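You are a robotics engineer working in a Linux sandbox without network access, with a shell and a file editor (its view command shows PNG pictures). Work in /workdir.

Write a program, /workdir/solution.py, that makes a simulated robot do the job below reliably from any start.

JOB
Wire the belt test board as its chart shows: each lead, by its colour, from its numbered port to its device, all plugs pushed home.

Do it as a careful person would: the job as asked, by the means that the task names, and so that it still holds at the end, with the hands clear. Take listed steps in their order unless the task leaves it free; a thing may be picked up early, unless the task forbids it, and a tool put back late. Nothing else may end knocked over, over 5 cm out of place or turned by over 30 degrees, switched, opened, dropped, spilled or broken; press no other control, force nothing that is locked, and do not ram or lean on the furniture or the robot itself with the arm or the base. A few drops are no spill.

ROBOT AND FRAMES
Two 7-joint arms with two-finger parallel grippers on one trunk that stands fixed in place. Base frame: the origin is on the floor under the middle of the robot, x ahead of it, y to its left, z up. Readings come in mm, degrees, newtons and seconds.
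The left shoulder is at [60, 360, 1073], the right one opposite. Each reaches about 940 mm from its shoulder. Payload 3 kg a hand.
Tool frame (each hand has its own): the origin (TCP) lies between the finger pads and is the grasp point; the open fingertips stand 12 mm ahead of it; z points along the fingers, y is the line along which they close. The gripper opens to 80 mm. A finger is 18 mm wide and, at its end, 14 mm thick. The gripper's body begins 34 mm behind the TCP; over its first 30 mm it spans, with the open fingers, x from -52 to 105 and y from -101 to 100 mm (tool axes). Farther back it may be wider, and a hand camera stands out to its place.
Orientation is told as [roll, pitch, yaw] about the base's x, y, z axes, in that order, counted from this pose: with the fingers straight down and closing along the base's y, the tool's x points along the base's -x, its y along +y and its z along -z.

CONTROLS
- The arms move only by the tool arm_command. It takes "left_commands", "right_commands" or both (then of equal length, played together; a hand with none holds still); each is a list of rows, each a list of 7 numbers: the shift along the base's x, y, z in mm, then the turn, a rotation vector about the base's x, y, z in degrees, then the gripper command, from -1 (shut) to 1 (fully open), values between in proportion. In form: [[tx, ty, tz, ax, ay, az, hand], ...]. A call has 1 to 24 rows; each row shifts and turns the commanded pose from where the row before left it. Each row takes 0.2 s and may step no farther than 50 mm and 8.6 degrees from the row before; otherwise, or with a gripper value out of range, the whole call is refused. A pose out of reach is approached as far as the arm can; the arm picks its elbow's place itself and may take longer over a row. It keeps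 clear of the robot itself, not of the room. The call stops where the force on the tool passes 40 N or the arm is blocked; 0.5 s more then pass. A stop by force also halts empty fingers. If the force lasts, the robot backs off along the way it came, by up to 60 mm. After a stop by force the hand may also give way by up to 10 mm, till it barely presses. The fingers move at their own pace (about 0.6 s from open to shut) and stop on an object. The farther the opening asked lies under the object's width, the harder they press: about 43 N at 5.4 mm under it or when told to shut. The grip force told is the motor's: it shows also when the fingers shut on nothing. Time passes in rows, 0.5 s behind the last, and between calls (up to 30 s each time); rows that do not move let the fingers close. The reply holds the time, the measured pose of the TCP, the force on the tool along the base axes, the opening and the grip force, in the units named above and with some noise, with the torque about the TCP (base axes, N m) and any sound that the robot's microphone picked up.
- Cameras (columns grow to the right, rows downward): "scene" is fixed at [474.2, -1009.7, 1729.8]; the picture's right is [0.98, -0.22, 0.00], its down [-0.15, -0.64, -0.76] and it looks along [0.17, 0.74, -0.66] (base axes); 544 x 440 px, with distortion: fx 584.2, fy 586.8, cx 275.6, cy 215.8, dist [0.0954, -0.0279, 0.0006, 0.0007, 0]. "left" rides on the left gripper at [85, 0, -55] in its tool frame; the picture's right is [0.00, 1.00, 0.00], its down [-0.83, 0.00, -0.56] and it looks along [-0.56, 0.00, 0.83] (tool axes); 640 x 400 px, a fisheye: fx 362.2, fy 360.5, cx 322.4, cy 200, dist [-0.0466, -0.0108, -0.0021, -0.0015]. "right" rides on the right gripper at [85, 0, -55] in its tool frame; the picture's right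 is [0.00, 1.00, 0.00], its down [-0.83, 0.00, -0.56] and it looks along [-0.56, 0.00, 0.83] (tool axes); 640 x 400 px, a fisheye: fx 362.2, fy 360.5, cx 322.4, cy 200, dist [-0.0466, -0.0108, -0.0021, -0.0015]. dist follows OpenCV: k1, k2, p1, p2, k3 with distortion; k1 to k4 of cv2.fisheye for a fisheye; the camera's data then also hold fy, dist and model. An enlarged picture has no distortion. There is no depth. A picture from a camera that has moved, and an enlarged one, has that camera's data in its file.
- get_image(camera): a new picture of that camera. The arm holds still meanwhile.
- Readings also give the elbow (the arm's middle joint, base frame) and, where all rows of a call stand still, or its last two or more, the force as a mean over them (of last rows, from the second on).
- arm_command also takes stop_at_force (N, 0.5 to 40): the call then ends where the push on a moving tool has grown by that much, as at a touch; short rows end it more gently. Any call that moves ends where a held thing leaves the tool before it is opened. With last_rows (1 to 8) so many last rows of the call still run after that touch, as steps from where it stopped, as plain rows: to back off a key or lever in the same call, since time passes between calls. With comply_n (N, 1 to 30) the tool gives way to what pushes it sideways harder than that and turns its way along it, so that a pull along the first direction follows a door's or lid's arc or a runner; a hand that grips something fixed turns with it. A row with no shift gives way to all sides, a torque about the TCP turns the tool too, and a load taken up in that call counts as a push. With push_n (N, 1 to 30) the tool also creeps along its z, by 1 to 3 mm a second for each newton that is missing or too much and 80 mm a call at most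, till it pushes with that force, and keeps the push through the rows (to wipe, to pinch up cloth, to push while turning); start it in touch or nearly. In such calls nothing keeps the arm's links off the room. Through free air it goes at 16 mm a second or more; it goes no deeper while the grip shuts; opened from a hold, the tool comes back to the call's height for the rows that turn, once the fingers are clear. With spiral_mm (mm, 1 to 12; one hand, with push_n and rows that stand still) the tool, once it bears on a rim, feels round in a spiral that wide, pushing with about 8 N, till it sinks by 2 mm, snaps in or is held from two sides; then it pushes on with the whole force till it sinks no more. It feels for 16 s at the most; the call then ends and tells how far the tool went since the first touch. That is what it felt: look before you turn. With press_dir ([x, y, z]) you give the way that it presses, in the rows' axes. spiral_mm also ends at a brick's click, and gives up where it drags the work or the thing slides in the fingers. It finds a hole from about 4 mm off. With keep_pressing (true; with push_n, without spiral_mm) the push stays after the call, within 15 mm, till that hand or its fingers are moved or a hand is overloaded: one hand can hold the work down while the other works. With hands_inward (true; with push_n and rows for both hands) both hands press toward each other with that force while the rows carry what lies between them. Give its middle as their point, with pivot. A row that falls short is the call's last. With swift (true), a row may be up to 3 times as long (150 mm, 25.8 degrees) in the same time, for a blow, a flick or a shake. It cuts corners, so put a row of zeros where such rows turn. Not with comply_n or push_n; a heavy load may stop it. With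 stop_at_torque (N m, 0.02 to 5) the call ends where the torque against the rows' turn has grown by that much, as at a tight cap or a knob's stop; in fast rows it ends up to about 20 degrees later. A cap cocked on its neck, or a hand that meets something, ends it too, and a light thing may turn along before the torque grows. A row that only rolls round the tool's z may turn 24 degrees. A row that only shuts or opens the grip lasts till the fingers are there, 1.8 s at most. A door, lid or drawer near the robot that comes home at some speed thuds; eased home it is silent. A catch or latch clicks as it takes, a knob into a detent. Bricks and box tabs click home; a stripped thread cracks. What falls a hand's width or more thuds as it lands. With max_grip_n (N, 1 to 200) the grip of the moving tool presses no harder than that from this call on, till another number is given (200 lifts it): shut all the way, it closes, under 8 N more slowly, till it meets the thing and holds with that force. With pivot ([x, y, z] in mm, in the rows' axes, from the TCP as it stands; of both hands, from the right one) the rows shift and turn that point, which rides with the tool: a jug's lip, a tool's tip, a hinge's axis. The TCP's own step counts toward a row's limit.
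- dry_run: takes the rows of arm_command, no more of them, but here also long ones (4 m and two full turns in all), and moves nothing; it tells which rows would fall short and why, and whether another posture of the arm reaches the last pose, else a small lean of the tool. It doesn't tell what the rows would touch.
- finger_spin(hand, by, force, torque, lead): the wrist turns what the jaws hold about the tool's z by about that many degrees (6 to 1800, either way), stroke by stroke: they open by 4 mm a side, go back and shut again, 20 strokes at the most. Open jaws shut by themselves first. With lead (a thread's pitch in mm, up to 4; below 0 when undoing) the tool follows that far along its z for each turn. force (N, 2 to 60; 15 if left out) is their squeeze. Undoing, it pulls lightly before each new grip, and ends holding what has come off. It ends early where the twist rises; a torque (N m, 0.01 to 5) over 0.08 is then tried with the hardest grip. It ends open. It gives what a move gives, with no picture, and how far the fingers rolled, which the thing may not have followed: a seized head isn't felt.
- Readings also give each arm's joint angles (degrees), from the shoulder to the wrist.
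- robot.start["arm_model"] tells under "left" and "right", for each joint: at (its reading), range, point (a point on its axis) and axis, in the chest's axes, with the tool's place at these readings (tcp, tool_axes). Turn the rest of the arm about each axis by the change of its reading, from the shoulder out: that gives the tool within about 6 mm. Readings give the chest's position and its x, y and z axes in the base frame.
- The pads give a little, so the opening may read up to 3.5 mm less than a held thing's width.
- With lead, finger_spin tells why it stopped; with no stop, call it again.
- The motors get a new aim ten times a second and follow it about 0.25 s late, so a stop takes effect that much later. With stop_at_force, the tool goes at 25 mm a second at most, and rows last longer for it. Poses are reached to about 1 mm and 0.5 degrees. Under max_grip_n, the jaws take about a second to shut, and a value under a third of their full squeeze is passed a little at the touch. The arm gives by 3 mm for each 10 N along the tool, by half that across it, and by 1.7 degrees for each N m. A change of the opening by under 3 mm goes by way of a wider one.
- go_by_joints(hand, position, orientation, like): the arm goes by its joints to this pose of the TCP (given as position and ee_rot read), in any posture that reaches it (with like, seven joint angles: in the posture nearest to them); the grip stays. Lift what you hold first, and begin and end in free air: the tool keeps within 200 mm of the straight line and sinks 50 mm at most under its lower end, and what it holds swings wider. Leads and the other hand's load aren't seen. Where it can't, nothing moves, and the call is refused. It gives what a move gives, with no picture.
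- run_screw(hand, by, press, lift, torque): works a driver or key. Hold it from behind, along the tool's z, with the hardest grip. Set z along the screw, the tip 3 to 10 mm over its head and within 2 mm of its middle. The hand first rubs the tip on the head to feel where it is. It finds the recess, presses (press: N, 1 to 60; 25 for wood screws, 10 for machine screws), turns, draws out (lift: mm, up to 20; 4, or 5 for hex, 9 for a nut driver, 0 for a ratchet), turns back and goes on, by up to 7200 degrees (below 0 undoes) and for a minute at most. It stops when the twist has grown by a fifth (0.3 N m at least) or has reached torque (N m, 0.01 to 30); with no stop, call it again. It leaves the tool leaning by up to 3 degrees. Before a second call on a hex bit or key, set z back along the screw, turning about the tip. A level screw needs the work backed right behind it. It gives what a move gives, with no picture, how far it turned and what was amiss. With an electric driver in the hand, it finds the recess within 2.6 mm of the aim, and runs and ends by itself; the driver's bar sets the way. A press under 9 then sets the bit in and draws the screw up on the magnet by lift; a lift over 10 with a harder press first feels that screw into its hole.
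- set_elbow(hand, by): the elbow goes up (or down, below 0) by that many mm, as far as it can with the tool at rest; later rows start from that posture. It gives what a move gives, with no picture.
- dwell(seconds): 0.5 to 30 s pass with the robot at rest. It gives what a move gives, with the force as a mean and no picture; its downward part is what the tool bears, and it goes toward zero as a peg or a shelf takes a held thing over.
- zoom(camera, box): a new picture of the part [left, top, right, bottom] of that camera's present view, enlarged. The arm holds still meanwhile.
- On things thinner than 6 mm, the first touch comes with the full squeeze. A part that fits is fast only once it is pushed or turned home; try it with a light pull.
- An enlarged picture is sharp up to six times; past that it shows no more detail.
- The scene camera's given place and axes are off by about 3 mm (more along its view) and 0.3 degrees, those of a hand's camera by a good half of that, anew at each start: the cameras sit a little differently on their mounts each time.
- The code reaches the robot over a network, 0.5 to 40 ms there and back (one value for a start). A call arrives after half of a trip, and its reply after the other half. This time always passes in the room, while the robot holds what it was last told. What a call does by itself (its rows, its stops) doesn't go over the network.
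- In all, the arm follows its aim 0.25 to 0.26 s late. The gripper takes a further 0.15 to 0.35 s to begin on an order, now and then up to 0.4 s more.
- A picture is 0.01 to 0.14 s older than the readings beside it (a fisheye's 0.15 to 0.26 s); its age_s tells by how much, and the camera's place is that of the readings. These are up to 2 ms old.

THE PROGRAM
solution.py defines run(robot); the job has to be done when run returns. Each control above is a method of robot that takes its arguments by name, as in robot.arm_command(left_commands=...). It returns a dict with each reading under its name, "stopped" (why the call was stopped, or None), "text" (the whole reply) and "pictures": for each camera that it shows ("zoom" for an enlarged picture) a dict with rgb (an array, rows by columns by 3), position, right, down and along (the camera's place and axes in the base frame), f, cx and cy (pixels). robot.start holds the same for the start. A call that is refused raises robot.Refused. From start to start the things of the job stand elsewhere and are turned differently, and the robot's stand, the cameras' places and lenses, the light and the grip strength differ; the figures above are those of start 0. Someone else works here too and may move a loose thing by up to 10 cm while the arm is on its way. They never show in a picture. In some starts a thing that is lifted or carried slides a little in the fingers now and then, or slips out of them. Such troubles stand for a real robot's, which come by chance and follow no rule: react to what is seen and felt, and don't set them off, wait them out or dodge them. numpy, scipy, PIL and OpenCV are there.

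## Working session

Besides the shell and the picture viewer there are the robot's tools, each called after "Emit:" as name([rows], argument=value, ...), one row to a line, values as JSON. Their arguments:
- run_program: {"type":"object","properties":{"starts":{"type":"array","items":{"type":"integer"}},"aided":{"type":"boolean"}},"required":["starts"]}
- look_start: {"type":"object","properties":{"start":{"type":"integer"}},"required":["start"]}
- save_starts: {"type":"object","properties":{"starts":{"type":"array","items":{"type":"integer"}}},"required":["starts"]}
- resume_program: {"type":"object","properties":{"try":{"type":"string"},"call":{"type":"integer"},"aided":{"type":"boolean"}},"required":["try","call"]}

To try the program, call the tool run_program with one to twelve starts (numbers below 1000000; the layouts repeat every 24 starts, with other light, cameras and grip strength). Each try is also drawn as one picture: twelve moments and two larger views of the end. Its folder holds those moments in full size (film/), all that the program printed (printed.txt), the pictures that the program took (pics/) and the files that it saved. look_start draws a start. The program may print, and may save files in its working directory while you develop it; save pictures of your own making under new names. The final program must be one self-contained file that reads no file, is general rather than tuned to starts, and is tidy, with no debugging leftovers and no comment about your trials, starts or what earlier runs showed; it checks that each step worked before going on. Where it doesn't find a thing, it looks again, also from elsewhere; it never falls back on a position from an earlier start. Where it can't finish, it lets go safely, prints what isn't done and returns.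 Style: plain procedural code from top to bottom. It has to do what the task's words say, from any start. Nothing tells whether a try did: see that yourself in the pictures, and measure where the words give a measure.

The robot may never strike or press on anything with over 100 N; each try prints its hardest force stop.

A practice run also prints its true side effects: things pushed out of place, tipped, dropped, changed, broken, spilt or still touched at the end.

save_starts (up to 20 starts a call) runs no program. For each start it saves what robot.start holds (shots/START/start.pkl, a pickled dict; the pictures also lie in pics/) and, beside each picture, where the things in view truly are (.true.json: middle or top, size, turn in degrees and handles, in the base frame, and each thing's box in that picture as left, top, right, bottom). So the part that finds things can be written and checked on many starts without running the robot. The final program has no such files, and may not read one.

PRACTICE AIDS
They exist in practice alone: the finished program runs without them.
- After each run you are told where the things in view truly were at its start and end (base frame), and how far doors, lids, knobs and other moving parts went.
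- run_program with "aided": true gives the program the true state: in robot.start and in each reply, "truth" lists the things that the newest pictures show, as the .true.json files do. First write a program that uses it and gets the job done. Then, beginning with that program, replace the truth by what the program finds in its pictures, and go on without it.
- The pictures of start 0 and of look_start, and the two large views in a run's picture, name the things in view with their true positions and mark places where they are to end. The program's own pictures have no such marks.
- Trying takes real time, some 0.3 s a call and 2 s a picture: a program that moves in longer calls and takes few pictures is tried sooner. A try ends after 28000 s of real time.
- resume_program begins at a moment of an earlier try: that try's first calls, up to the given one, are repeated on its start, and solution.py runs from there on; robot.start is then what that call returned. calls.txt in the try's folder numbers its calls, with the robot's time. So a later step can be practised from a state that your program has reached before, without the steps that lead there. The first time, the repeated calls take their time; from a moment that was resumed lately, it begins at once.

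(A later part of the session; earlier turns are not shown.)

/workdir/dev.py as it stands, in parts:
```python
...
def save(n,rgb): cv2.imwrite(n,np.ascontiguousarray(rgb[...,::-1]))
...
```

```bash
cd /workdir; cat src/d_survey.py; sed -n 1,110p src/a_base.py; cat dbg.py; python3 -c "
from PIL import Image
for s in (173,189,186):
    ims=[Image.open(f'runs/052_start{s}/plan{k:02d}.png') for k in (1,2,3)]
    print(ims[0].size)
    W=ims[0].size[0];H=ims[0].size[1]
    out=Image.new('RGB',(W,3*H))
    for i,m in enumerate(ims): out.paste(m,(0,i*H))
    out.save(f'v{s}.png')
"
```

```text
# ---------------------------------------------------------------- seeing the leads

# The bench before and beside the board is mapped on a grid of points 1 mm apart.
MAP = np.mgrid[-BENCH_DEPTH:50, -BENCH_SIDE:BENCH_SIDE, 0:1][..., 0].transpose(1, 2, 0).astype(float)


def cell(points):
    """The map's row and column at points; beyond the map, those of its rim."""
    return tuple(np.clip(np.rint(points[..., k] - MAP[0, 0, k]), 0, MAP.shape[k] - 1).astype(int) for k in (0, 1))


def spread(places, yaws, ahead, aside):
    """For each place and yaw, the points that lie so far ahead of it and to its left."""
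    yaws = np.asarray(yaws, float)[..., None]
    return (np.asarray(places)[..., None, :] + heading(yaws) * np.asarray(ahead)[..., None]
            + heading(yaws + 90) * np.asarray(aside)[..., None])


def patch(ahead, aside):
    """All pairs of the two ranges, as two flat arrays."""
    return [grid.ravel() for grid in np.meshgrid(ahead, aside)]


def plug_radius(along):
    return np.interp(along, *np.transpose(PLUG_OUTLINE[::-1]))


def seated_plugs(job):
    """The colour and socket of each plug that is in, from left to right."""
    return sorted(((colour, y) for colour in COLOURS for y in job.plugged[colour]), key=lambda plug: -plug[1])


def open_sockets(job, colour):
    return [y for y in job.wiring[colour] if y not in job.plugged[colour]]


def past_sockets(job, y):
    """How far y lies beyond the outermost sockets."""
    ys = [socket.y for socket in job.sockets]
    return np.maximum(min(ys) - y, y - max(ys))


def paint(job, masks, hand, pic, part):
    """Brings a part of the leads' maps up to date from a picture.

    Near the board a finished lead hangs in the air; it is marked wherever it may be."""
    points = MAP[part]
    by_board = past_sockets(job, points[:, 1]) < PLATE_RIM
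    heights = np.outer(by_board * np.clip(0.5 * (points[:, 0] + 150), 0, 45), [0, 0, 1])
    pixels = [project(pic, points + [0, 0, 6.0] + share * heights) for share in (0, 0.33, 0.66, 1)]
    in_view = ((pixels[0] > 2) & (pixels[0] < np.array(pic.grey.shape[::-1]) - 3)).all(-1)
    on_board = by_board & (points[:, 0] >= -6)
    for colour, mask in hue_masks(pic, job.white[hand]).items():
        for y in job.plugged[colour]:
            ends = face_points([y - 10, y + 10], SOCKET_Z + np.array([-10.0, 10])).reshape(-1, 3)
            outline = project(pic, np.concatenate([ends, ends - [48, 0, 0]])).astype(np.int32)
            cv2.fillConvexPoly(mask, cv2.convexHull(outline), 0)
        shown = np.max([ndimage.map_coordinates(mask, at.T[::-1], order=1)
                        for at in (pixels[:1] if open_sockets(job, colour) else pixels)], 0)
        masks[colour][part] = np.where(in_view, shown, masks[colour][part]) * ~on_board


def all_but(masks, colour):
    return np.max([masks[other] for other in COLOURS if other != colour], 0)


def find_plugs(masks, colour, count):
    """Up to count loose plugs of a colour, the clearest first."""
    own, others = cv2.GaussianBlur(masks[colour], (0, 0), 0.8), all_but(masks, colour)
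    along, aside = patch(np.arange(-38.0, 12, 1.5), np.arange(-12.0, 12.1, 1.5))
    depth = np.minimum(plug_radius(along) + 0.5 - np.abs(aside), PLUG_OUTLINE[0][0] + 1.0 - along)
    weight = np.clip(depth / 2.5, -1, 1) * (depth > -6)
    along, aside, weight = along[weight != 0], aside[weight != 0], weight[weight != 0]

    def best_fit(place, yaws, shifts):
        places = spread(place, yaws, *shifts)
        at = cell(places[:, :, None, :2] + spread(np.zeros(3), yaws, along, aside)[:, None, :, :2])
        scores = (2 * own[at] - 1 + 1.4 * others[at] * (weight > 0)) @ weight / np.abs(weight).sum()
        k, j = np.unravel_index(scores.argmax(), scores.shape)
        return Record(colour=colour, place=places[k, j], yaw=yaws[k], score=scores[k, j])

    thickness = cv2.distanceTransform((own > 0.5).astype(np.uint8), cv2.DIST_L2, 5)
    found = []
    while thickness.max() > 4.2 and len(found) < 10:
        row, column = np.unravel_index(thickness.argmax(), thickness.shape)
        cv2.circle(thickness, (int(column), int(row)), 14, 0, -1)
        rough = best_fit(MAP[row, column], np.arange(-180.0, 180, 8), patch(np.arange(-2.0, 21, 2), [-2.0, 0, 2]))
        found.append(best_fit(rough.place, rough.yaw + np.arange(-9.0, 10, 1.5),
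                              patch(np.arange(-2.0, 3), np.arange(-2.1, 2.2, 0.7))))
    plugs = []
    for plug in sorted(found, key=lambda plug: -plug.score):
        body = plug.place - 9 * heading(plug.yaw)
        if plug.score > 0.5 and all(np.linalg.norm(body - (p.place - 9 * heading(p.yaw))) > 12 for p in plugs):
            plugs.append(plug)
    return plugs[:count]


def joined(mask):
    """A lead's map in black and white, with the places joined where it leaves the map and comes back."""
    own = (mask > 0.4).astype(np.uint8)
    for rim in (own[0], own[:, 0], own[:, -1]):
        rim[:] = np.maximum.accumulate(rim) & np.maximum.accumulate(rim[::-1])[::-1]
    return own


def times_covered(mask):
    """How many times other things lie across a lead."""
    areas = cv2.connectedComponentsWithStats(cv2.dilate(joined(mask), np.ones((2, 2), np.uint8)))[2][1:, 4]
    return max(int((areas > 50).sum()) - 1, 0)


def cable_distance(masks, colour, start):
    """A map of the distance along a lead from start; it bridges places where something covers the lead."""
    own = joined(masks[colour])
    covered = (all_but(masks, colour) > 0.2) & (cv2.dilate(own, np.ones((31, 31), np.uint8)) > 0)
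    way = cv2.dilate(own | covered, np.ones((5, 5), np.uint8))
    rows, columns = np.nonzero(own)
    reached, steps = np.zeros_like(own), np.zeros(own.shape, np.uint16)
    if len(rows):
        nearest = np.argmin(np.hypot(rows - cell(start)[0], columns - cell(start)[1]))
        reached[rows[nearest], columns[nearest]] = 1
    shapes = [cv2.getStructuringElement(shape, (3, 3)) for shape in (cv2.MORPH_CROSS, cv2.MORPH_RECT)]
    for step in range(int(2 * HALF_LEAD) + 40):
        steps += reached
        reached = cv2.dilate(reached, shapes[step % 2]) & way
    return np.where((steps > 0) & (masks[colour] > 0.4), steps.max() - steps.astype(float), np.inf)


def loose_plugs(job, masks, colour):
    """A lead's plugs that are still to be plugged in.

    Each comes with the distances along its cable, the hinge in the middle of the lead and the side to which
    the lead bends there."""
    count = len(open_sockets(job, colour))
    plugs = find_plugs(masks, colour, count) if count else []
    for plug in plugs:
        plug.distance = cable_distance(masks, colour, plug.place)
        off_middle = np.abs(plug.distance - HALF_LEAD)
        plug.hinge = MAP[off_middle <= off_middle.min() + 8].mean(0)
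        ends = [other.place for other in plugs if other is not plug] or [MAP[masks[colour] > 0.4].mean(0)]
        plug.side = 1 if np.cross(plug.hinge - plug.place, ends[0] - plug.hinge)[2] < 0 else -1
    return plugs


def plug_depth(pic, pixels, middle, axis):
    """How deep each pixel's line of sight cuts into a plug's coloured part; below zero it passes by."""
    along = np.unique([*np.arange(-35.5, 3.7, 2.0), *np.transpose(PLUG_OUTLINE)[0]])
    lines, offset = rays(pic, pixels), pic.position - middle
    reach = (along - offset @ axis) / (lines @ axis)[:, None]
    off_axis = offset + reach[..., None] * lines[:, None] - along[:, None] * axis
    return (plug_radius(along) - np.linalg.norm(off_axis, axis=-1)).max(1)


def fit_plug(job, hand, colour, pic, expected, yaw, doubt):
    """The middle and axis of a plug in a close picture, or None.

    doubt tells how far it may be off the expected pose: in x, y, z, pitch and yaw."""
    mask = cv2.GaussianBlur(hue_masks(pic, job.white[hand])[colour], (0, 0), 2.0)
    pixels = np.stack(patch(np.arange(120, mask.shape[1] - 120, 6), np.arange(3, mask.shape[0], 6)), -1)
    shown = mask[pixels[:, 1], pixels[:, 0]]

    def plug(x):
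        return expected + x[:3], tool_axes(yaw + x[4], x[3]) @ [-1.0, 0, 0]

    def before_cable(x):
        middle, axis = plug(x)
        tail, front = project(pic, [middle + (PLUG_OUTLINE[-1][0] + 3) * axis, middle])
        return (pixels - tail) @ (front - tail) > 0

    def misses(x, softness, near):
        fill = 0.5 + 0.5 * np.tanh(plug_depth(pic, pixels[near], *plug(x)) / softness)
        return np.concatenate([fill - shown[near], x / doubt])

    x = np.zeros(5)
    for softness, band in ((1.5, 9.0), (0.7, 3.0), (0.35, 1.5)):
        near = (np.abs(plug_depth(pic, pixels, *plug(x))) < band) & before_cable(x)
        x = optimize.least_squares(misses, x, args=(softness, near), loss="soft_l1", f_scale=0.3,
                                   xtol=1e-3, ftol=1e-4).x
    depth = plug_depth(pic, pixels, *plug(x))
    inside, outside = shown[depth > 0.7], shown[(depth < -0.7) & (depth > -2.5) & before_cable(x)]
    contrast = inside.mean() - outside.mean() if len(inside) and len(outside) else 0.0
    DEBUG("fit", x.round(2), round(contrast, 2), held=(pic, pixels, depth))
    return plug(x) if contrast > 0.6 else None


def held_plug(job, hand, colour):
    """The middle and axis of the plug that the hand holds toward the board, or None."""
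    place, (yaw, _, roll) = pose(job, hand)
    expected = place + tool_axes(yaw, 0.0, roll) @ [4 - GRIP_BACK, 0, GRASP_Z - PLUG_RADIUS]
    return fit_plug(job, hand, colour, look(job, hand, (215, 190, 425, 400)), expected, yaw, [12, 2, 6, 2, 3])


def short_of_home(job, colour, socket):
    """How far a plug stands out of its socket, seen from close by; None if it isn't in it."""
    hand = server(job, socket)
    park(job, OTHER[hand])
    home = np.array([SEATED_X, socket, SOCKET_Z])
    grip_width(job, hand, 80)
    travel(job, hand, np.array([-45.0, socket, LOOK_Z + 10]), 0.0, rest=SETTLE)
    plug = fit_plug(job, hand, colour, look(job, hand, (240, 110, 400, 270)), home, 0.0, [6, 0.2, 0.02, 3, 3])
    DEBUG("inspect", colour, round(socket), plug and round(home[0] - plug[0][0], 2), truth=(job, colour, socket))
    return home[0] - plug[0][0] if plug and home[0] - plug[0][0] < PIN_LENGTH - 2 else None


def survey(job, first, shift):
    """Maps the leads from above and strikes off plugs that have come out of their sockets.

    The first hand looks at the middle and at its side, the other at its own."""
    park(job, OTHER[first])
    views = []
    for hand, aside in ((first, 0.0), (first, 290.0), (OTHER[first], 290.0)):
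        aside = SIDE[hand] * aside + shift
        travel(job, hand, np.array([-180.0, aside, 250]), 0.0, -3.0, rest=2)
        views.append((hand, aside, look(job, hand)))
        if is_twisted(job, hand):
            take_posture(job, hand, 0.0)
    for colour, socket in seated_plugs(job):
        hand, _, pic = min(views, key=lambda view: abs(view[1] - socket))
        body = project(pic, spread([SEATED_X, socket, SOCKET_Z], 0.0, *patch(range(-18, -3, 2), range(-3, 4, 2))))
        shown = hue_masks(Record(rgb=sample(pic.rgb, body[None])), job.white[hand])[colour].mean()
        DEBUG("seated", colour, round(socket), round(shown, 2), truth=(job, colour, socket))
        if shown < 0.5 and short_of_home(job, colour, socket) is None:
            job.plugged[colour].remove(socket)
    masks = {colour: np.zeros(MAP.shape[:2], np.float32) for colour in COLOURS}
    nearest = np.argmin([np.abs(MAP[..., 1] - aside) for _, aside, _ in views], 0)
    for k, (hand, _, pic) in enumerate(views):
        paint(job, masks, hand, pic, nearest == k)
    return masks


"""Wires the belt test board as its chart shows.

The program finds the board, calibrates the hand cameras on its sockets and reads the chart.
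From then on it works in the board frame: origin on the bench under the middle port, x into the
board, y to the left, z up. Lengths are in mm, angles in degrees.
"""
from itertools import product
from types import SimpleNamespace as Record

import cv2
import numpy as np
from scipy import ndimage, optimize
from scipy.spatial.transform import Rotation

HANDS = ("left", "right")
SIDE = {"left": 1, "right": -1}
OTHER = {"left": "right", "right": "left"}
SHOULDER = np.array([60.0, 360.0, 1073.0])
ARM_LENGTH = 706.0
WRIST_RANGE = (-195.0, 112.0)
POSTURE = (0.0, 7.0, 5.0, 121.0, 0.0, 54.0)
SETTLE = 5
CALM = 18

# The leads' colours, as hue and saturation.
SHADES = {"orange": (21, 0.76), "yellow": (51, 0.77), "green": (135, 0.58), "blue": (221, 0.69),
          "purple": (266, 0.50)}
COLOURS = tuple(SHADES)

# The board.
PORTS = 5
PORT_PITCH = 42.0
SOCKET_Z = 52.0
HOLE_RADIUS = 4.4
LABEL_Z = (12.5, 32.5)
FACE_STEP = 0.5
BOX_HEIGHT = 90.0
PLATE_RIM = 75.0
BENCH_DEPTH = 254
BENCH_SIDE = 600
HAND_ROOM = {1: 585.0, -1: 840.0}

# A plug, by distance from its middle toward its tip.
PLUG_RADIUS = 7.5
PLUG_TIP = 25.5
PIN_LENGTH = 11.0
PLUG_OUTLINE = ((3.7, 7.5), (-21.5, 7.5), (-25.5, 4.9), (-25.6, 4.1), (-35.5, 3.0))
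CABLE_RADIUS = 2.2
HALF_LEAD = 235.0
SEATED_X = PIN_LENGTH - PLUG_TIP

# Handling.
GRIP_BACK = 8.0
LEAN = 10.0
GRASP_Z = 14.0
LOOK_Z = 115.0
CARRY_Z = 88.0
PASS_Z = 128.0
DRAG_Z = 32.0
TOW_X = -95.0
TOW_Z = 495.0
TOW_LEAN = 40.0
REST_X = -155.0
TAUT_X = -30.0
TAUT_SPAN = 520.0
PUSH_FORCE = 20.0
SNAG_FORCE = 4.0
HOME_WITHIN = 1.2
PULL_LANES = {-55.0: 100.0, -145.0: 30.0}
SURVEY_SHIFTS = (0.0, 70.0, -70.0, 130.0, -130.0)
RELAY_COST = 5.0
FAIR_GRASP = 6.0
WORST_GRASP = 9.0
NO_WAY = 1000.0
MOST_TURNS = 70


from dbg import DEBUG


class GiveUp(Exception):
    """The job can't go on."""


# ---------------------------------------------------------------- geometry

def unit(v):
    return v / np.linalg.norm(v, axis=-1, keepdims=True)


def wrap(angle):
    return (angle + 180.0) % 360.0 - 180.0


def heading(yaw):
    """The level unit vector at that angle."""
    a = np.radians(yaw)
    return np.stack([np.cos(a), np.sin(a), np.zeros_like(a)], -1)


def direction(vectors):
    """The angle in which vectors point, seen from above."""
    return np.degrees(np.arctan2(vectors[..., 1], vectors[..., 0]))


def at_height(place, z):
    return np.array([place[0], place[1], z], float)


def turn_z(yaw):
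"""Development only: logging and plan pictures."""
import numpy as np, cv2, pickle, time, sys
N=[0]; T0=time.time(); TRUTH={}; K=[0]; SEAT=[]
COL={'orange':(0,120,255),'yellow':(0,255,255),'green':(0,220,0),'blue':(255,110,0),'purple':(255,0,190)}
class Spy:
    def __init__(s,r): s._r=r; s.start=r.start; s.Refused=r.Refused; s.n=0
    def __getattr__(s,name):
        f=getattr(s._r,name)
        def g(**kw):
            out=f(**kw); s.n+=1
            if out.get('stopped') and 'stop_at_force' not in kw and 'push_n' not in kw:
                h='left' if 'left_commands' in kw else 'right'
                DEBUG('STOP n%d'%s.n,out['stopped'][8:80],out[h+'_position'],out[h+'_ee_rot'])
            elif out.get('stopped') and ('push_n' not in kw and 'as was asked' not in out['stopped'] or '40 N' in out['stopped']):
                DEBUG('HARD n%d'%s.n,out['stopped'][8:80])
            if 'left_elbow' in out and 'right_elbow' in out and (out['left_elbow'][1]>425 or out['right_elbow'][1]<-500):
                DEBUG('ELBOW n%d'%s.n,name,out['left_elbow'],out['right_elbow'],out['left_position'],out['left_ee_rot'])
            if name in('get_image','zoom') and out.get('truth'):
                t=out['truth']; t=t.get('things',t) if isinstance(t,dict) else t
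                if isinstance(t,dict): t=[x for v in t.values() for x in (v.get('things',[]) if isinstance(v,dict) else v)]
                for x in t:
                    if 'plug' in x['name'] and x['centre'][2]>780 and x['centre'][0]>755: TRUTH[(x['name'].split()[0],round(x['centre'][1]/20))]=(N[0],x['centre'],x['tilt'])
            return out
        return g
def load(f):
    import sol as S
    from types import SimpleNamespace as R
    st,m=pickle.load(open(f,'rb')); job=S.new_job(R(start=None)); vars(job).update(st)
    if 'pulls' in st: job.lanes={c:[0.]*n for c,n in st['pulls'].items()}
    masks={c:np.pad(v.astype('f')/255,((0,S.MAP.shape[0]-v.shape[0]),(0,0))) for c,v in m.items()}
    return job,masks
def px(p): return (int(round((600-p[1]))),int(round((50-p[0]))))
def draw(job,masks,plugs,g,spot=None):
    import sol as S
    im=np.zeros((320,1200,3),np.float32)
    for c,m in masks.items(): im[305-m.shape[0]:305]+=m[::-1,::-1,None]*np.array(COL[c])*(.8 if len(job.plugged[c])<2 else .45)
    im=im.clip(0,255).astype(np.uint8)
    cv2.line(im,(0,50),(1200,50),(90,90,90)); cv2.line(im,(0,307),(1200,307),(60,60,60))
    for s in job.sockets: cv2.circle(im,px((0,s.y)),4,(150,150,150))
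    for c,ys in job.plugged.items():
        for y in ys: cv2.rectangle(im,px((0,y+7)),px((-36,y-7)),COL[c],2)
    for p in plugs:
        cv2.line(im,px(p.place),px(p.place+25*S.heading(p.yaw)),(255,255,255),2)
        cv2.putText(im,'%d%s'%(p.score*100,'L' if p.side>0 else 'R'),px(p.place+[8,-8,0]),0,.33,(200,200,200))
    t='none'
    if g is not None:
        for sd in (1,-1):
            q=S.spread(g.place,g.yaw,np.array([-9,9,9,-9.]),sd*(g.width/2+np.array([0,0,15.5,15.5])))
            cv2.polylines(im,[np.array([px(a) for a in q])],True,(0,0,255),1)
        q=S.spread(g.place,g.yaw,np.array([-13,13,13,-13.]),np.array([-105,-105,105,105.]))
        cv2.polylines(im,[np.array([px(a) for a in q])],True,(0,0,130),1)
        e=g.errand
        t='%s %s>%s %s c%.1f yaw %d s%d w%d b%d at %d,%d'%(g.hand[0].upper(),g.plug.colour,e.kind if e.kind!='wire' else round(e.socket),'direct' if g.direct else 'relay' if e.kind=='wire' else '-',g.cost,g.yaw,g.plug.side,g.width,g.back,g.place[0],g.place[1])
    if spot:
        cv2.arrowedLine(im,px(spot[0]-30*S.heading(spot[1])),px(spot[0]+25*S.heading(spot[1])),(255,255,0),1); t+=' spot %d,%d,%d'%(spot[0][0],spot[0][1],spot[1])
    cv2.putText(im,'%d %s'%(N[0],t),(85,16),0,.6,(255,255,255))
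    return im,t
def DEBUG(*a,plan=None,held=None,truth=None,short=None):
    a=list(a)
    if short:
        if short['stopped']: return
        a+=[short['t'],short['left_position'],short['right_position']]+[l for l in short['text'].split('\n') if not l.startswith(('left_','right_','chest','right joints','left joints','t:'))]
    if truth:
        job,c,y=truth; yy=job.origin[1]+y
        hit=[v for (cc,_),v in TRUTH.items() if cc==c and abs(v[1][1]-yy)<12]
        hit=max(hit,key=lambda v:v[0]) if hit else None
        if a[0]=='seated':
            if a[3]>.8 and (not hit or hit[1][0]==770 and hit[0]==N[0]): return
        a+=['true',hit]
    if plan:
        job,masks,plugs,g=plan
        if a[0]=='plan': N[0]+=1
        im,t=draw(job,masks,plugs,g); cv2.imwrite('%s%02d.png'%(a[0],N[0]),im)
        pickle.dump(({k:v for k,v in vars(job).items() if k not in('robot',)}|{'reading':{k:v for k,v in job.reading.items() if k!='pictures'}},{c:(m*255).astype(np.uint8) for c,m in masks.items()}),open('%s%02d.pkl'%(a[0],N[0]),'wb'))
        a+=[N[0],'t=%.0f'%job.reading['t'],'real %.0f'%(time.time()-T0),'n%d'%getattr(job.robot,'n',0),t]
    if held:
        pic,pixels,depth=held; im=pic.rgb[...,::-1].copy(); K[0]+=1
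        for p in pixels[np.abs(depth)<.25]: cv2.circle(im,(int(p[0]),int(p[1])),1,(255,255,255),-1)
        cv2.imwrite('fit%02d_%02d.png'%(N[0],K[0]),im[::-1,::-1][:,100:540])
    with open('log.txt','a') as f: print(*a,file=f)
    if a[0]=='end': print(*a,'turns',N[0])
(1200, 320)
(1200, 320)
(1200, 320)
```

View /workdir/v173.png

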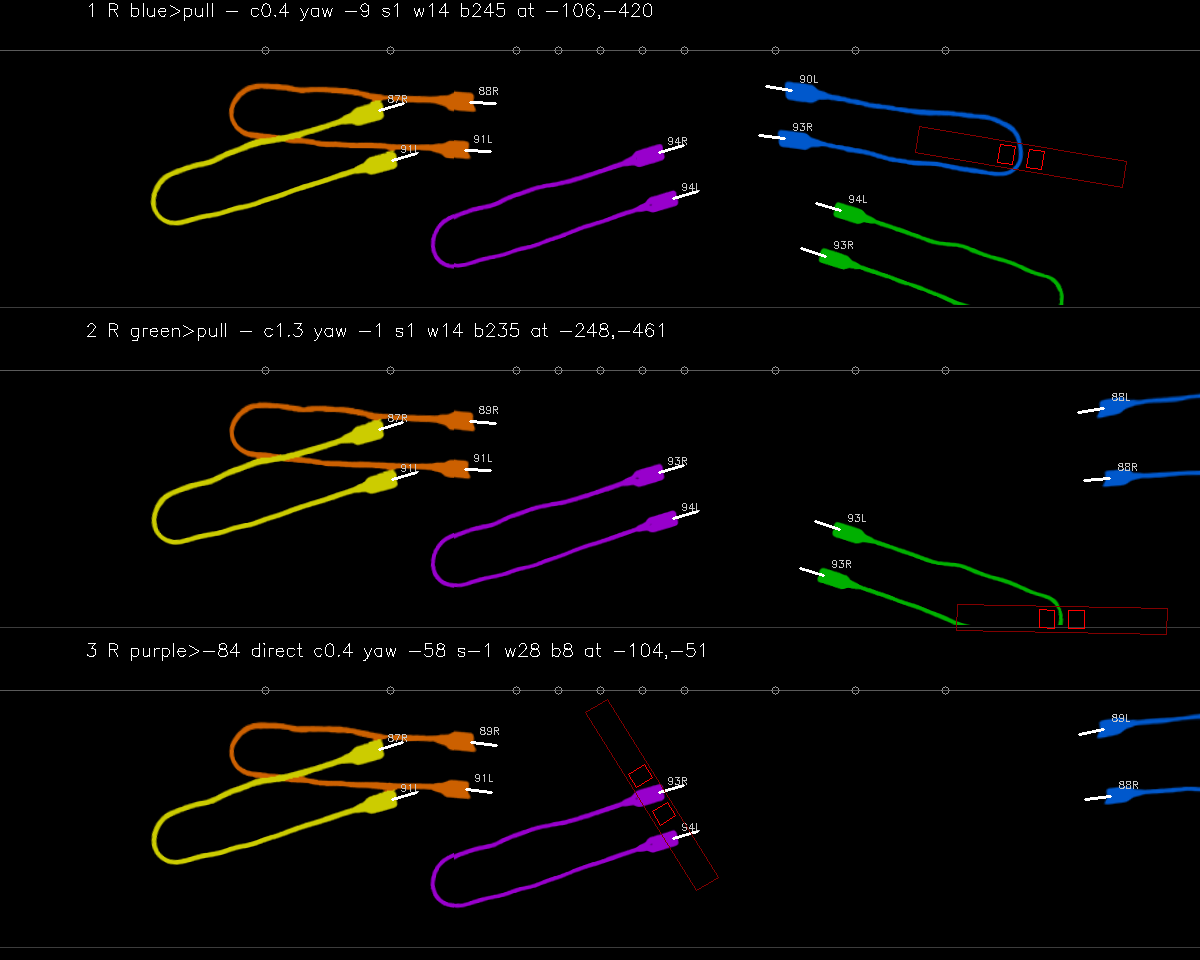

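View /workdir/v189.png

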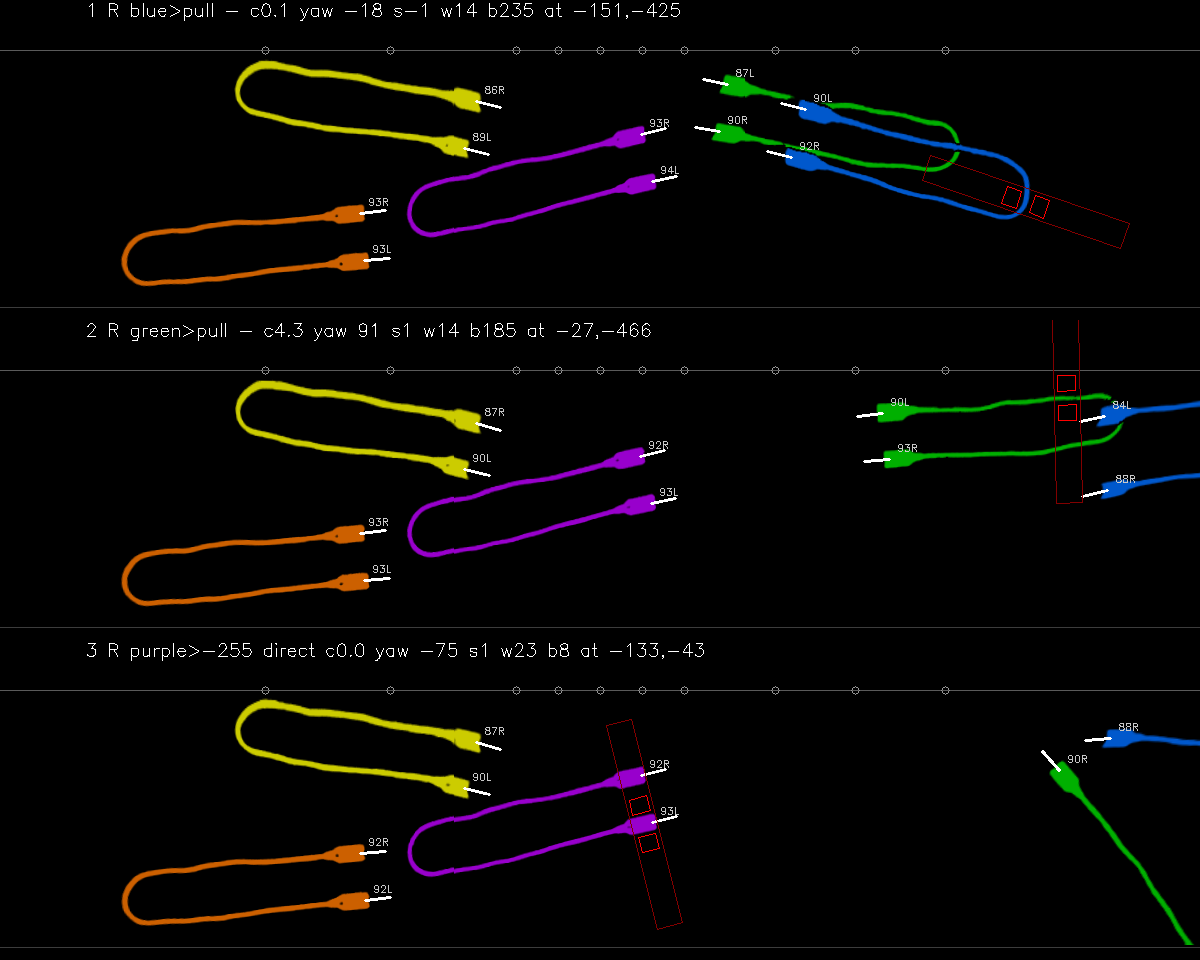

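View /workdir/v186.png

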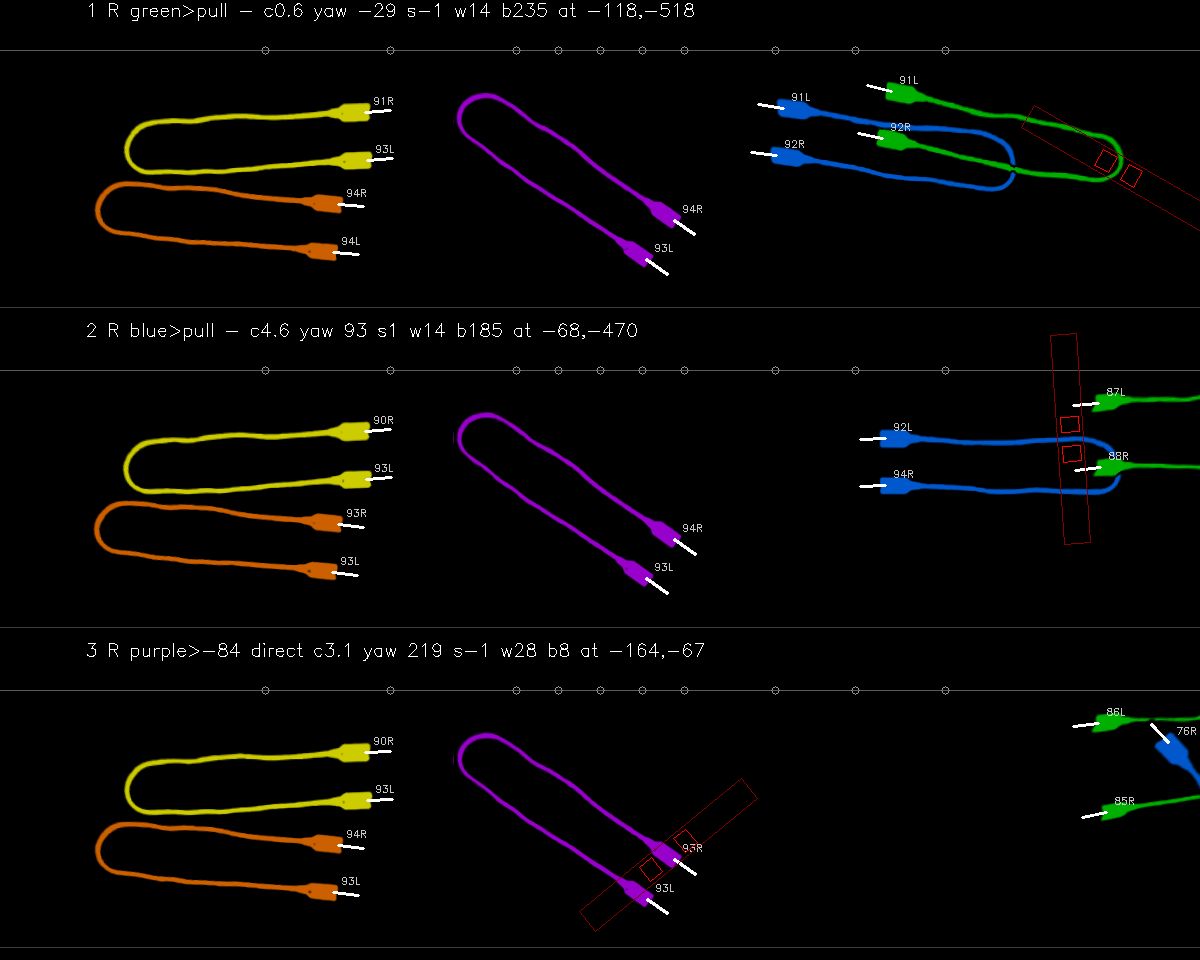

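```bash
cd /workdir; grep -v ELBOW runs/052_start173/log.txt | sed -n 1,22p | cut -c1-200; echo; sed -n 60,80p runs/052_start173/calls.txt | cut -c1-250; cat t_pull.py; for d in runs/0{34,39,49,52}_start*; do s=${d##*start}; echo $d L$((s%24)) $(grep -h '^plan' $d/log.txt | grep pull | awk '{print $2,$7,$8,$10,$12,$15,$17}' | tr '\n' ';'); done | sort -k2.2n
```

```text
chart scores [0.97 0.98 0.97 0.96 0.96] [0.74 0.83 0.69 0.72 0.64]
chart scores [0.88 0.88 0.92 0.91 0.93] [0.57 0.42 0.4  0.43 0.41]
leads {'o': 39.5, 'y': 32.3, 'g': 86.3, 'b': 88.7, 'p': 5.5}
plan 1 t=51 real 100 n38 R blue>pull - c0.4 yaw -9 s1 w14 b245 at -106,-420
closer 1 t=56 real 109 n41 R blue>pull - c0.4 yaw -6 s1 w14 b245 at -105,-421
lowered 0.0 True 13.5
shut 3.8 21.5 [-106.9 -421.4   13.7]
carry True None 3.8 [-0.2 -0.5  0.6]
leads {'o': 35.5, 'y': 28.3, 'g': 86.4, 'b': 88.5, 'p': 1.5}
plan 2 t=85 real 162 n57 R green>pull - c1.3 yaw -1 s1 w14 b235 at -248,-461
closer 2 t=91 real 171 n60 R green>pull - c1.6 yaw 6 s1 w14 b235 at -248,-463
lowered 0.6 False 13.5
shut 3.7 21.3 [-249.  -463.8   14.1]
carry True None 3.7 [ 0.3 -0.  -0.5]
leads {'o': 31.5, 'y': 28.3, 'b': 88.6, 'p': -2.5}
plan 3 t=117 real 234 n75 R purple>-84 direct c0.4 yaw -58 s-1 w28 b8 at -104,-51
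closer 3 t=123 real 248 n78 R purple>-84 direct c0.4 yaw -58 s-1 w28 b8 at -104,-54
lowered 2.2 False 13.5
shut 14.3 21.2 [-103.6  -55.2   15.6]
tow -424 0.0 False
carry True None 14.3 [-0.2 -0.1  0.6]
carry True None 14.3 [ 0.6  1.4 -0.5]

60 90.8 s get_image
61 92.0 s arm_command
62 93.4 s arm_command
63 96.1 s arm_command
64 97.2 s arm_command
65 101.6 s arm_command
66 102.5 s arm_command
67 105.1 s arm_command
68 106.2 s arm_command
69 107.9 s arm_command
70 112.1 s arm_command
71 112.1 s get_image
72 114.4 s arm_command
73 114.5 s get_image
74 116.8 s arm_command
75 116.8 s get_image
76 120.1 s arm_command
77 122.8 s arm_command
78 122.8 s get_image
79 123.9 s arm_command
80 125.2 s arm_command
import sys,glob,re,os,numpy as np, sol as S, dbg
from multiprocessing import Pool
S.DEBUG=lambda *a,**k:None
def one(run):
    out=[]
    if not os.path.exists(run+'/log.txt'): return out
    L=open(run+'/log.txt').read().split('\n')
    for l in L:
        m=re.match(r'plan (\d+) .* (\w+)>pull.* b(\d+) at',l)
        if not m: continue
        n=int(m[1]); c=m[2]
        try:
            job,masks=dbg.load('%s/plan%02d.pkl'%(run,n)); j2,m2=dbg.load('%s/plan%02d.pkl'%(run,n+1))
        except Exception as e: continue
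        plugs=[p for k in S.COLOURS for p in S.loose_plugs(job,masks,k)]
        own=[p for p in plugs if p.colour==c]
        cable=S.MAP[masks[c]>.5]
        oth=[p for p in plugs if p.colour!=c]
        hinge=np.mean([p.hinge for p in own],0)
        d=[(round(float(np.linalg.norm(p.place-hinge))),round(float(np.linalg.norm(cable-p.place,axis=1).min())),p.colour[0]) for p in oth]
        p2=[p for k in S.COLOURS for p in S.loose_plugs(j2,m2,k)]
        moved=[(p.colour[0],round(min([float(np.linalg.norm(p.place-q.place)) for q in p2 if q.colour==p.colour] or [999]))) for p in oth]
        moved=[x for x in moved if x[1]>25]
        out.append('%s L%d n%d %s b%s cov%d near %s moved %s own after %s'%(run[5:],int(run.split('start')[1])%24,n,c,m[3],S.times_covered(masks[c]),min(d),moved,[tuple(p.place[:2].round().astype(int).tolist()) for p in p2 if p.colour==c]))
    return out
if __name__=='__main__':
    runs=[r for a in sys.argv[1:] for r in sorted(glob.glob('runs/'+a+'*')) if os.path.isdir(r)]
    with Pool(2) as p:
        for o in p.imap(one,runs):
            for s in o: print(s,flush=True)
runs/034_start100 L4 1 R blue>pull c2.5 -7 b235 -99,-482;
runs/034_start102 L6 1 R green>pull c0.5 5 b245 -158,-474;2 R blue>pull c0.4 22 b235 -27,-462;
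runs/034_start103 L7 1 R blue>pull c2.9 -9 b235 -155,-457;2 R blue>pull c2.9 -113 b235 -148,-376;3 R green>pull c0.1 14 b235 -127,-446;
runs/034_start104 L8 1 R blue>pull c0.3 23 b235 -35,-475;2 R green>pull c0.4 10 b245 -141,-419;
runs/034_start107 L11 1 R green>pull c0.4 6 b245 -143,-495;2 R blue>pull c0.5 -1 b235 -41,-414;
runs/034_start108 L12 1 R blue>pull c0.4 10 b225 -21,-485;2 R green>pull c0.5 -1 b235 -239,-439;
runs/034_start112 L16 1 R blue>pull c0.4 10 b245 -35,-423;2 R green>pull c2.2 27 b235 -247,-427;
runs/034_start113 L17 1 R blue>pull c0.3 13 b245 -30,-457;2 R green>pull c0.3 7 b245 -163,-426;
runs/034_start114 L18 1 R green>pull c0.6 8 b235 -105,-520;6 R blue>pull c3.9 6 b235 -107,-519;
runs/034_start117 L21 1 R blue>pull c0.1 -19 b235 -151,-424;2 R green>pull c4.3 -84 b185 -80,-472;3 R green>pull c4.9 88 b185 -33,-471;
runs/034_start119 L23 1 R blue>pull c0.1 -18 b235 -150,-453;2 R green>pull c0.7 -2 b235 -243,-474;
runs/034_start98 L2 1 R blue>pull c0.0 -17 b235 -154,-429;2 R green>pull c0.3 -8 b245 -214,-443;
runs/039_start120 L0 1 R blue>pull c0.4 -39 b235 -196,-411;2 R green>pull c2.5 59 b235 -238,-376;
runs/039_start121 L1 1 R blue>pull c0.4 12 b245 -29,-454;2 R green>pull c0.6 4 b245 -218,-423;
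runs/039_start123 L3 1 R blue>pull c0.4 -40 b225 -218,-382;2 R green>pull c0.4 21 b235 -144,-491;
runs/039_start124 L4 1 R blue>pull c2.3 5 b235 -99,-483;10 R green>pull c2.2 -46 b245 -129,-593;
runs/039_start129 L9 1 R blue>pull c0.2 -18 b235 -120,-450;2 R green>pull c1.2 0 b235 -247,-447;
runs/039_start131 L11 1 R green>pull c0.5 3 b245 -144,-495;2 R blue>pull c0.4 -6 b235 -43,-410;
runs/039_start133 L13 1 R blue>pull c0.3 -9 b235 -89,-458;2 R green>pull c0.5 2 b235 -234,-415;
runs/039_start137 L17 1 R blue>pull c0.6 5 b225 -32,-457;2 R green>pull c0.4 8 b245 -162,-426;
runs/039_start138 L18 1 R green>pull c0.7 12 b235 -105,-520;2 R blue>pull c0.8 23 b235 -88,-475;
runs/039_start140 L20 1 R green>pull c0.3 4 b235 -221,-436;2 R blue>pull c0.7 11 b245 -121,-502;
runs/039_start141 L21 1 R blue>pull c0.1 -21 b235 -152,-425;2 R green>pull c4.3 90 b185 -28,-469;
runs/039_start142 L22 1 R blue>pull c0.1 -18 b235 -128,-455;2 R green>pull c0.4 0 b235 -235,-432;
runs/049_start144 L0 1 R blue>pull c0.6 -20 b225 -189,-416;2 R green>pull c2.5 60 b235 -238,-375;
runs/049_start145 L1 1 R blue>pull c0.4 13 b245 -28,-454;2 R green>pull c0.5 0 b245 -218,-423;
runs/049_start148 L4 1 R blue>pull c2.4 -8 b235 -99,-483;
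runs/049_start149 L5 1 R blue>pull c0.4 -24 b235 -111,-418;2 R green>pull c1.3 -2 b235 -248,-460;
runs/049_start150 L6 1 R green>pull c0.4 0 b245 -160,-474;2 R blue>pull c0.3 22 b235 -27,-461;
runs/049_start154 L10 1 R green>pull c0.1 14 b235 -123,-440;2 R blue>pull c0.4 11 b225 -16,-454;
runs/049_start155 L11 1 R green>pull c0.4 5 b245 -143,-495;2 R blue>pull c0.4 -6 b235 -44,-410;
runs/049_start157 L13 1 R blue>pull c0.4 -12 b235 -90,-457;2 R green>pull c0.5 4 b235 -233,-415;
runs/049_start159 L15 1 R blue>pull c0.4 -9 b235 -71,-449;2 R green>pull c0.5 -17 b245 -238,-415;
runs/049_start160 L16 1 R blue>pull c0.4 7 b245 -35,-423;2 R green>pull c2.1 22 b235 -247,-427;
runs/049_start162 L18 1 R green>pull c0.5 -28 b235 -117,-518;4 R blue>pull c38.8 0 b185 -102,-229;5 R blue>pull c24.6 -16 b195 -117,-220;6 R blue>pull c24.1 -11 b205 -126,-199;7 R blue>pull c28.0 -24 b195 -123,-217;8 R blue>pull c9.9 -9 b175 -105,-194;9 R blue>pull c1.7 71 b205 -8,-441;10 R blue>pull c2.8 28 b165 -45,-461;11 R blue>pull c4.9 38 b195 -12,-446;12 R blue>pull c5.4 49 b125 -82,-485;13 R blue>pull c5.6 47 b125 -85,-480;14 R blue>pull c5.6 62 b125 -84,-479;15 R blue>pull c0.5 18 b235 -67,-385;18 R blue>pull c4.3 -60 b175 -37,-529;
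runs/049_start165 L21 1 R blue>pull c0.1 -18 b235 -151,-426;2 R green>pull c4.1 83 b185 -35,-469;
runs/052_start168 L0 1 R blue>pull c0.5 -21 b225 -190,-415;2 R green>pull c2.5 60 b235 -237,-372;
runs/052_start169 L1 1 R blue>pull c0.7 3 b245 -31,-456;2 R green>pull c0.5 0 b245 -219,-424;
runs/052_start172 L4 1 R blue>pull c2.4 -8 b235 -99,-483;8 R green>pull c0.6 -4 b235 -106,-582;
runs/052_start173 L5 1 R blue>pull c0.4 -9 b245 -106,-420;2 R green>pull c1.3 -1 b235 -248,-461;
runs/052_start178 L10 1 R green>pull c0.2 10 b235 -125,-440;2 R blue>pull c0.4 14 b225 -15,-453;
runs/052_start179 L11 1 R green>pull c0.4 11 b245 -140,-495;2 R blue>pull c0.3 -3 b235 -41,-411;
runs/052_start181 L13 1 R blue>pull c0.4 -13 b235 -91,-457;2 R green>pull c0.5 -9 b245 -238,-415;
runs/052_start183 L15 1 R blue>pull c0.2 0 b235 -68,-449;2 R green>pull c0.3 -11 b245 -236,-416;
runs/052_start184 L16 1 R blue>pull c0.4 8 b245 -35,-422;2 R green>pull c2.0 22 b235 -247,-427;
runs/052_start186 L18 1 R green>pull c0.6 -29 b235 -118,-518;2 R blue>pull c4.6 93 b185 -68,-470;
runs/052_start188 L20 1 R green>pull c0.3 4 b235 -221,-436;2 R blue>pull c0.9 42 b235 -106,-495;
runs/052_start189 L21 1 R blue>pull c0.1 -18 b235 -151,-425;2 R green>pull c4.3 91 b185 -27,-466;
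```

```bash
cd /workdir; ls runs/052_start173/pics | head -60 | tr '\n' ' '; ls runs | awk -F_ '{print $1}' | uniq -c | tr '\n' ' '; diff -r src_v10 src
```

```text
000_left.json 000_left.png 000_right.json 000_right.png 000_scene.json 000_scene.png 003_left.json 003_left.png 006_left.json 006_left.png 008_left.json 008_left.png 010_left.json 010_left.png 013_left.json 013_left.png 015_left.json 015_left.png 017_left.json 017_left.png 020_zoom.json 020_zoom.png 024_right.json 024_right.png 026_right.json 026_right.png 028_right.json 028_right.png 031_right.json 031_right.png 033_right.json 033_right.png 035_right.json 035_right.png 038_zoom.json 038_zoom.png 040_right.json 040_right.png 043_right.json 043_right.png 045_left.json 045_left.png 049_right.json 049_right.png 064_right.json 064_right.png 067_right.json 067_right.png 069_left.json 069_left.png 073_right.json 073_right.png 087_right.json 087_right.png 090_right.json 090_right.png 092_left.json 092_left.png 096_right.json 096_right.png       1 003       1 004       1 005       1 006       1 007       1 008       1 009       1 010       6 011       1 012       4 013       2 014       4 015       2 016      12 017      10 018      10 019       1 020       8 021       1 022       1 023      10 024      12 025      12 026       1 027      12 028       1 029       1 030      12 031       4 032       3 033      12 034      12 035       1 036      12 037       1 038      12 039      12 040       1 041       1 042       1 043       1 044       1 045       6 046       1 047       1 048      12 049       1 050       1 051      12 052 diff -r src_v10/a_base.py src/a_base.py
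22a23
> CALM = 18
56a58
> PASS_Z = 128.0
diff -r src_v10/f_handle.py src/f_handle.py
53,54c53,54
< def lower_to_bench(job, hand):
<     """Lowers the fingertips till they all but touch the bench, whose height is felt for where it isn't known.
---
> def lower_to_bench(job, hand, clearance):
>     """Lowers the fingertips to that clearance over the bench, whose height is felt for where it isn't known.
62c62
<         touched = lower(job, hand, job.touch_z + 0.6)
---
>         touched = lower(job, hand, job.touch_z + clearance)
66c66
<         play(job, hand, [[0, 0, 0.4 + 0.25 * max(force(job, hand)[2], 0), 0, 0, 0]])
---
>         play(job, hand, [[0, 0, clearance - 0.2 + 0.25 * max(force(job, hand)[2], 0), 0, 0, 0]])
79c79,80
<     if lower_to_bench(job, hand) > (7.0 if grasp.on_body else 3.5):
---
>     clearance, highest = (1.4, 7.0) if grasp.on_body else (0.6, 3.5)
>     if lower_to_bench(job, hand, clearance) > highest:
109c110,112
<     """Lifts the held plug and takes it along the board to a pose. It turns late, so that the lead trails."""
---
>     """Takes the held plug along the board to a pose, over the loops of other leads.
> 
>     It turns late, so that the lead trails."""
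111a115
>     height = min(place[2] + abs(span) / 4, PASS_Z)
113,114c117,118
<     first = np.array([np.clip(now[0], -180, -140), now[1] + np.clip(span / 3, -60, 60), place[2]])
<     last = np.array([min(place[0], -110 - 2 * abs(roll)), place[1] - np.clip(span / 3, -50, 50), place[2]])
---
>     first = np.array([np.clip(now[0], -180, -140), now[1] + np.clip(span / 3, -60, 60), height])
>     last = np.array([min(place[0], -110 - 2 * abs(roll)), place[1] - np.clip(span / 3, -50, 50), height])
150c154,156
<     """Hoists a lead and lays it down so that the held plug ends before a socket."""
---
>     """Hoists a lead and lays it down so that the held plug ends before a socket.
> 
>     The far plug is given time to calm down once it leans on the bench, or it might roll away."""
154,155c160,161
<     fall = [(np.array([x, socket + 0.89 * span, TOW_Z - 40]), 0.0, TOW_LEAN),
<             (np.array([x, socket + 0.23 * span, TOW_Z - 12 - 0.6 * abs(span)]), 0.0, (TOW_LEAN + LEAN) / 2),
---
>     touchdown = [(np.array([x, socket + 0.85 * span, TOW_Z - 55]), 0.0, TOW_LEAN)]
>     fall = [(np.array([x, socket + 0.23 * span, TOW_Z - 12 - 0.6 * abs(span)]), 0.0, (TOW_LEAN + LEAN) / 2),
157c163,164
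<     return hoist(job, hand, plan.top, plan.risks) and haul(job, hand, fall, step=20.0)
---
>     return (hoist(job, hand, plan.top, plan.risks) and haul(job, hand, touchdown, step=20.0, rest=CALM)
>             and haul(job, hand, fall, step=20.0))
```

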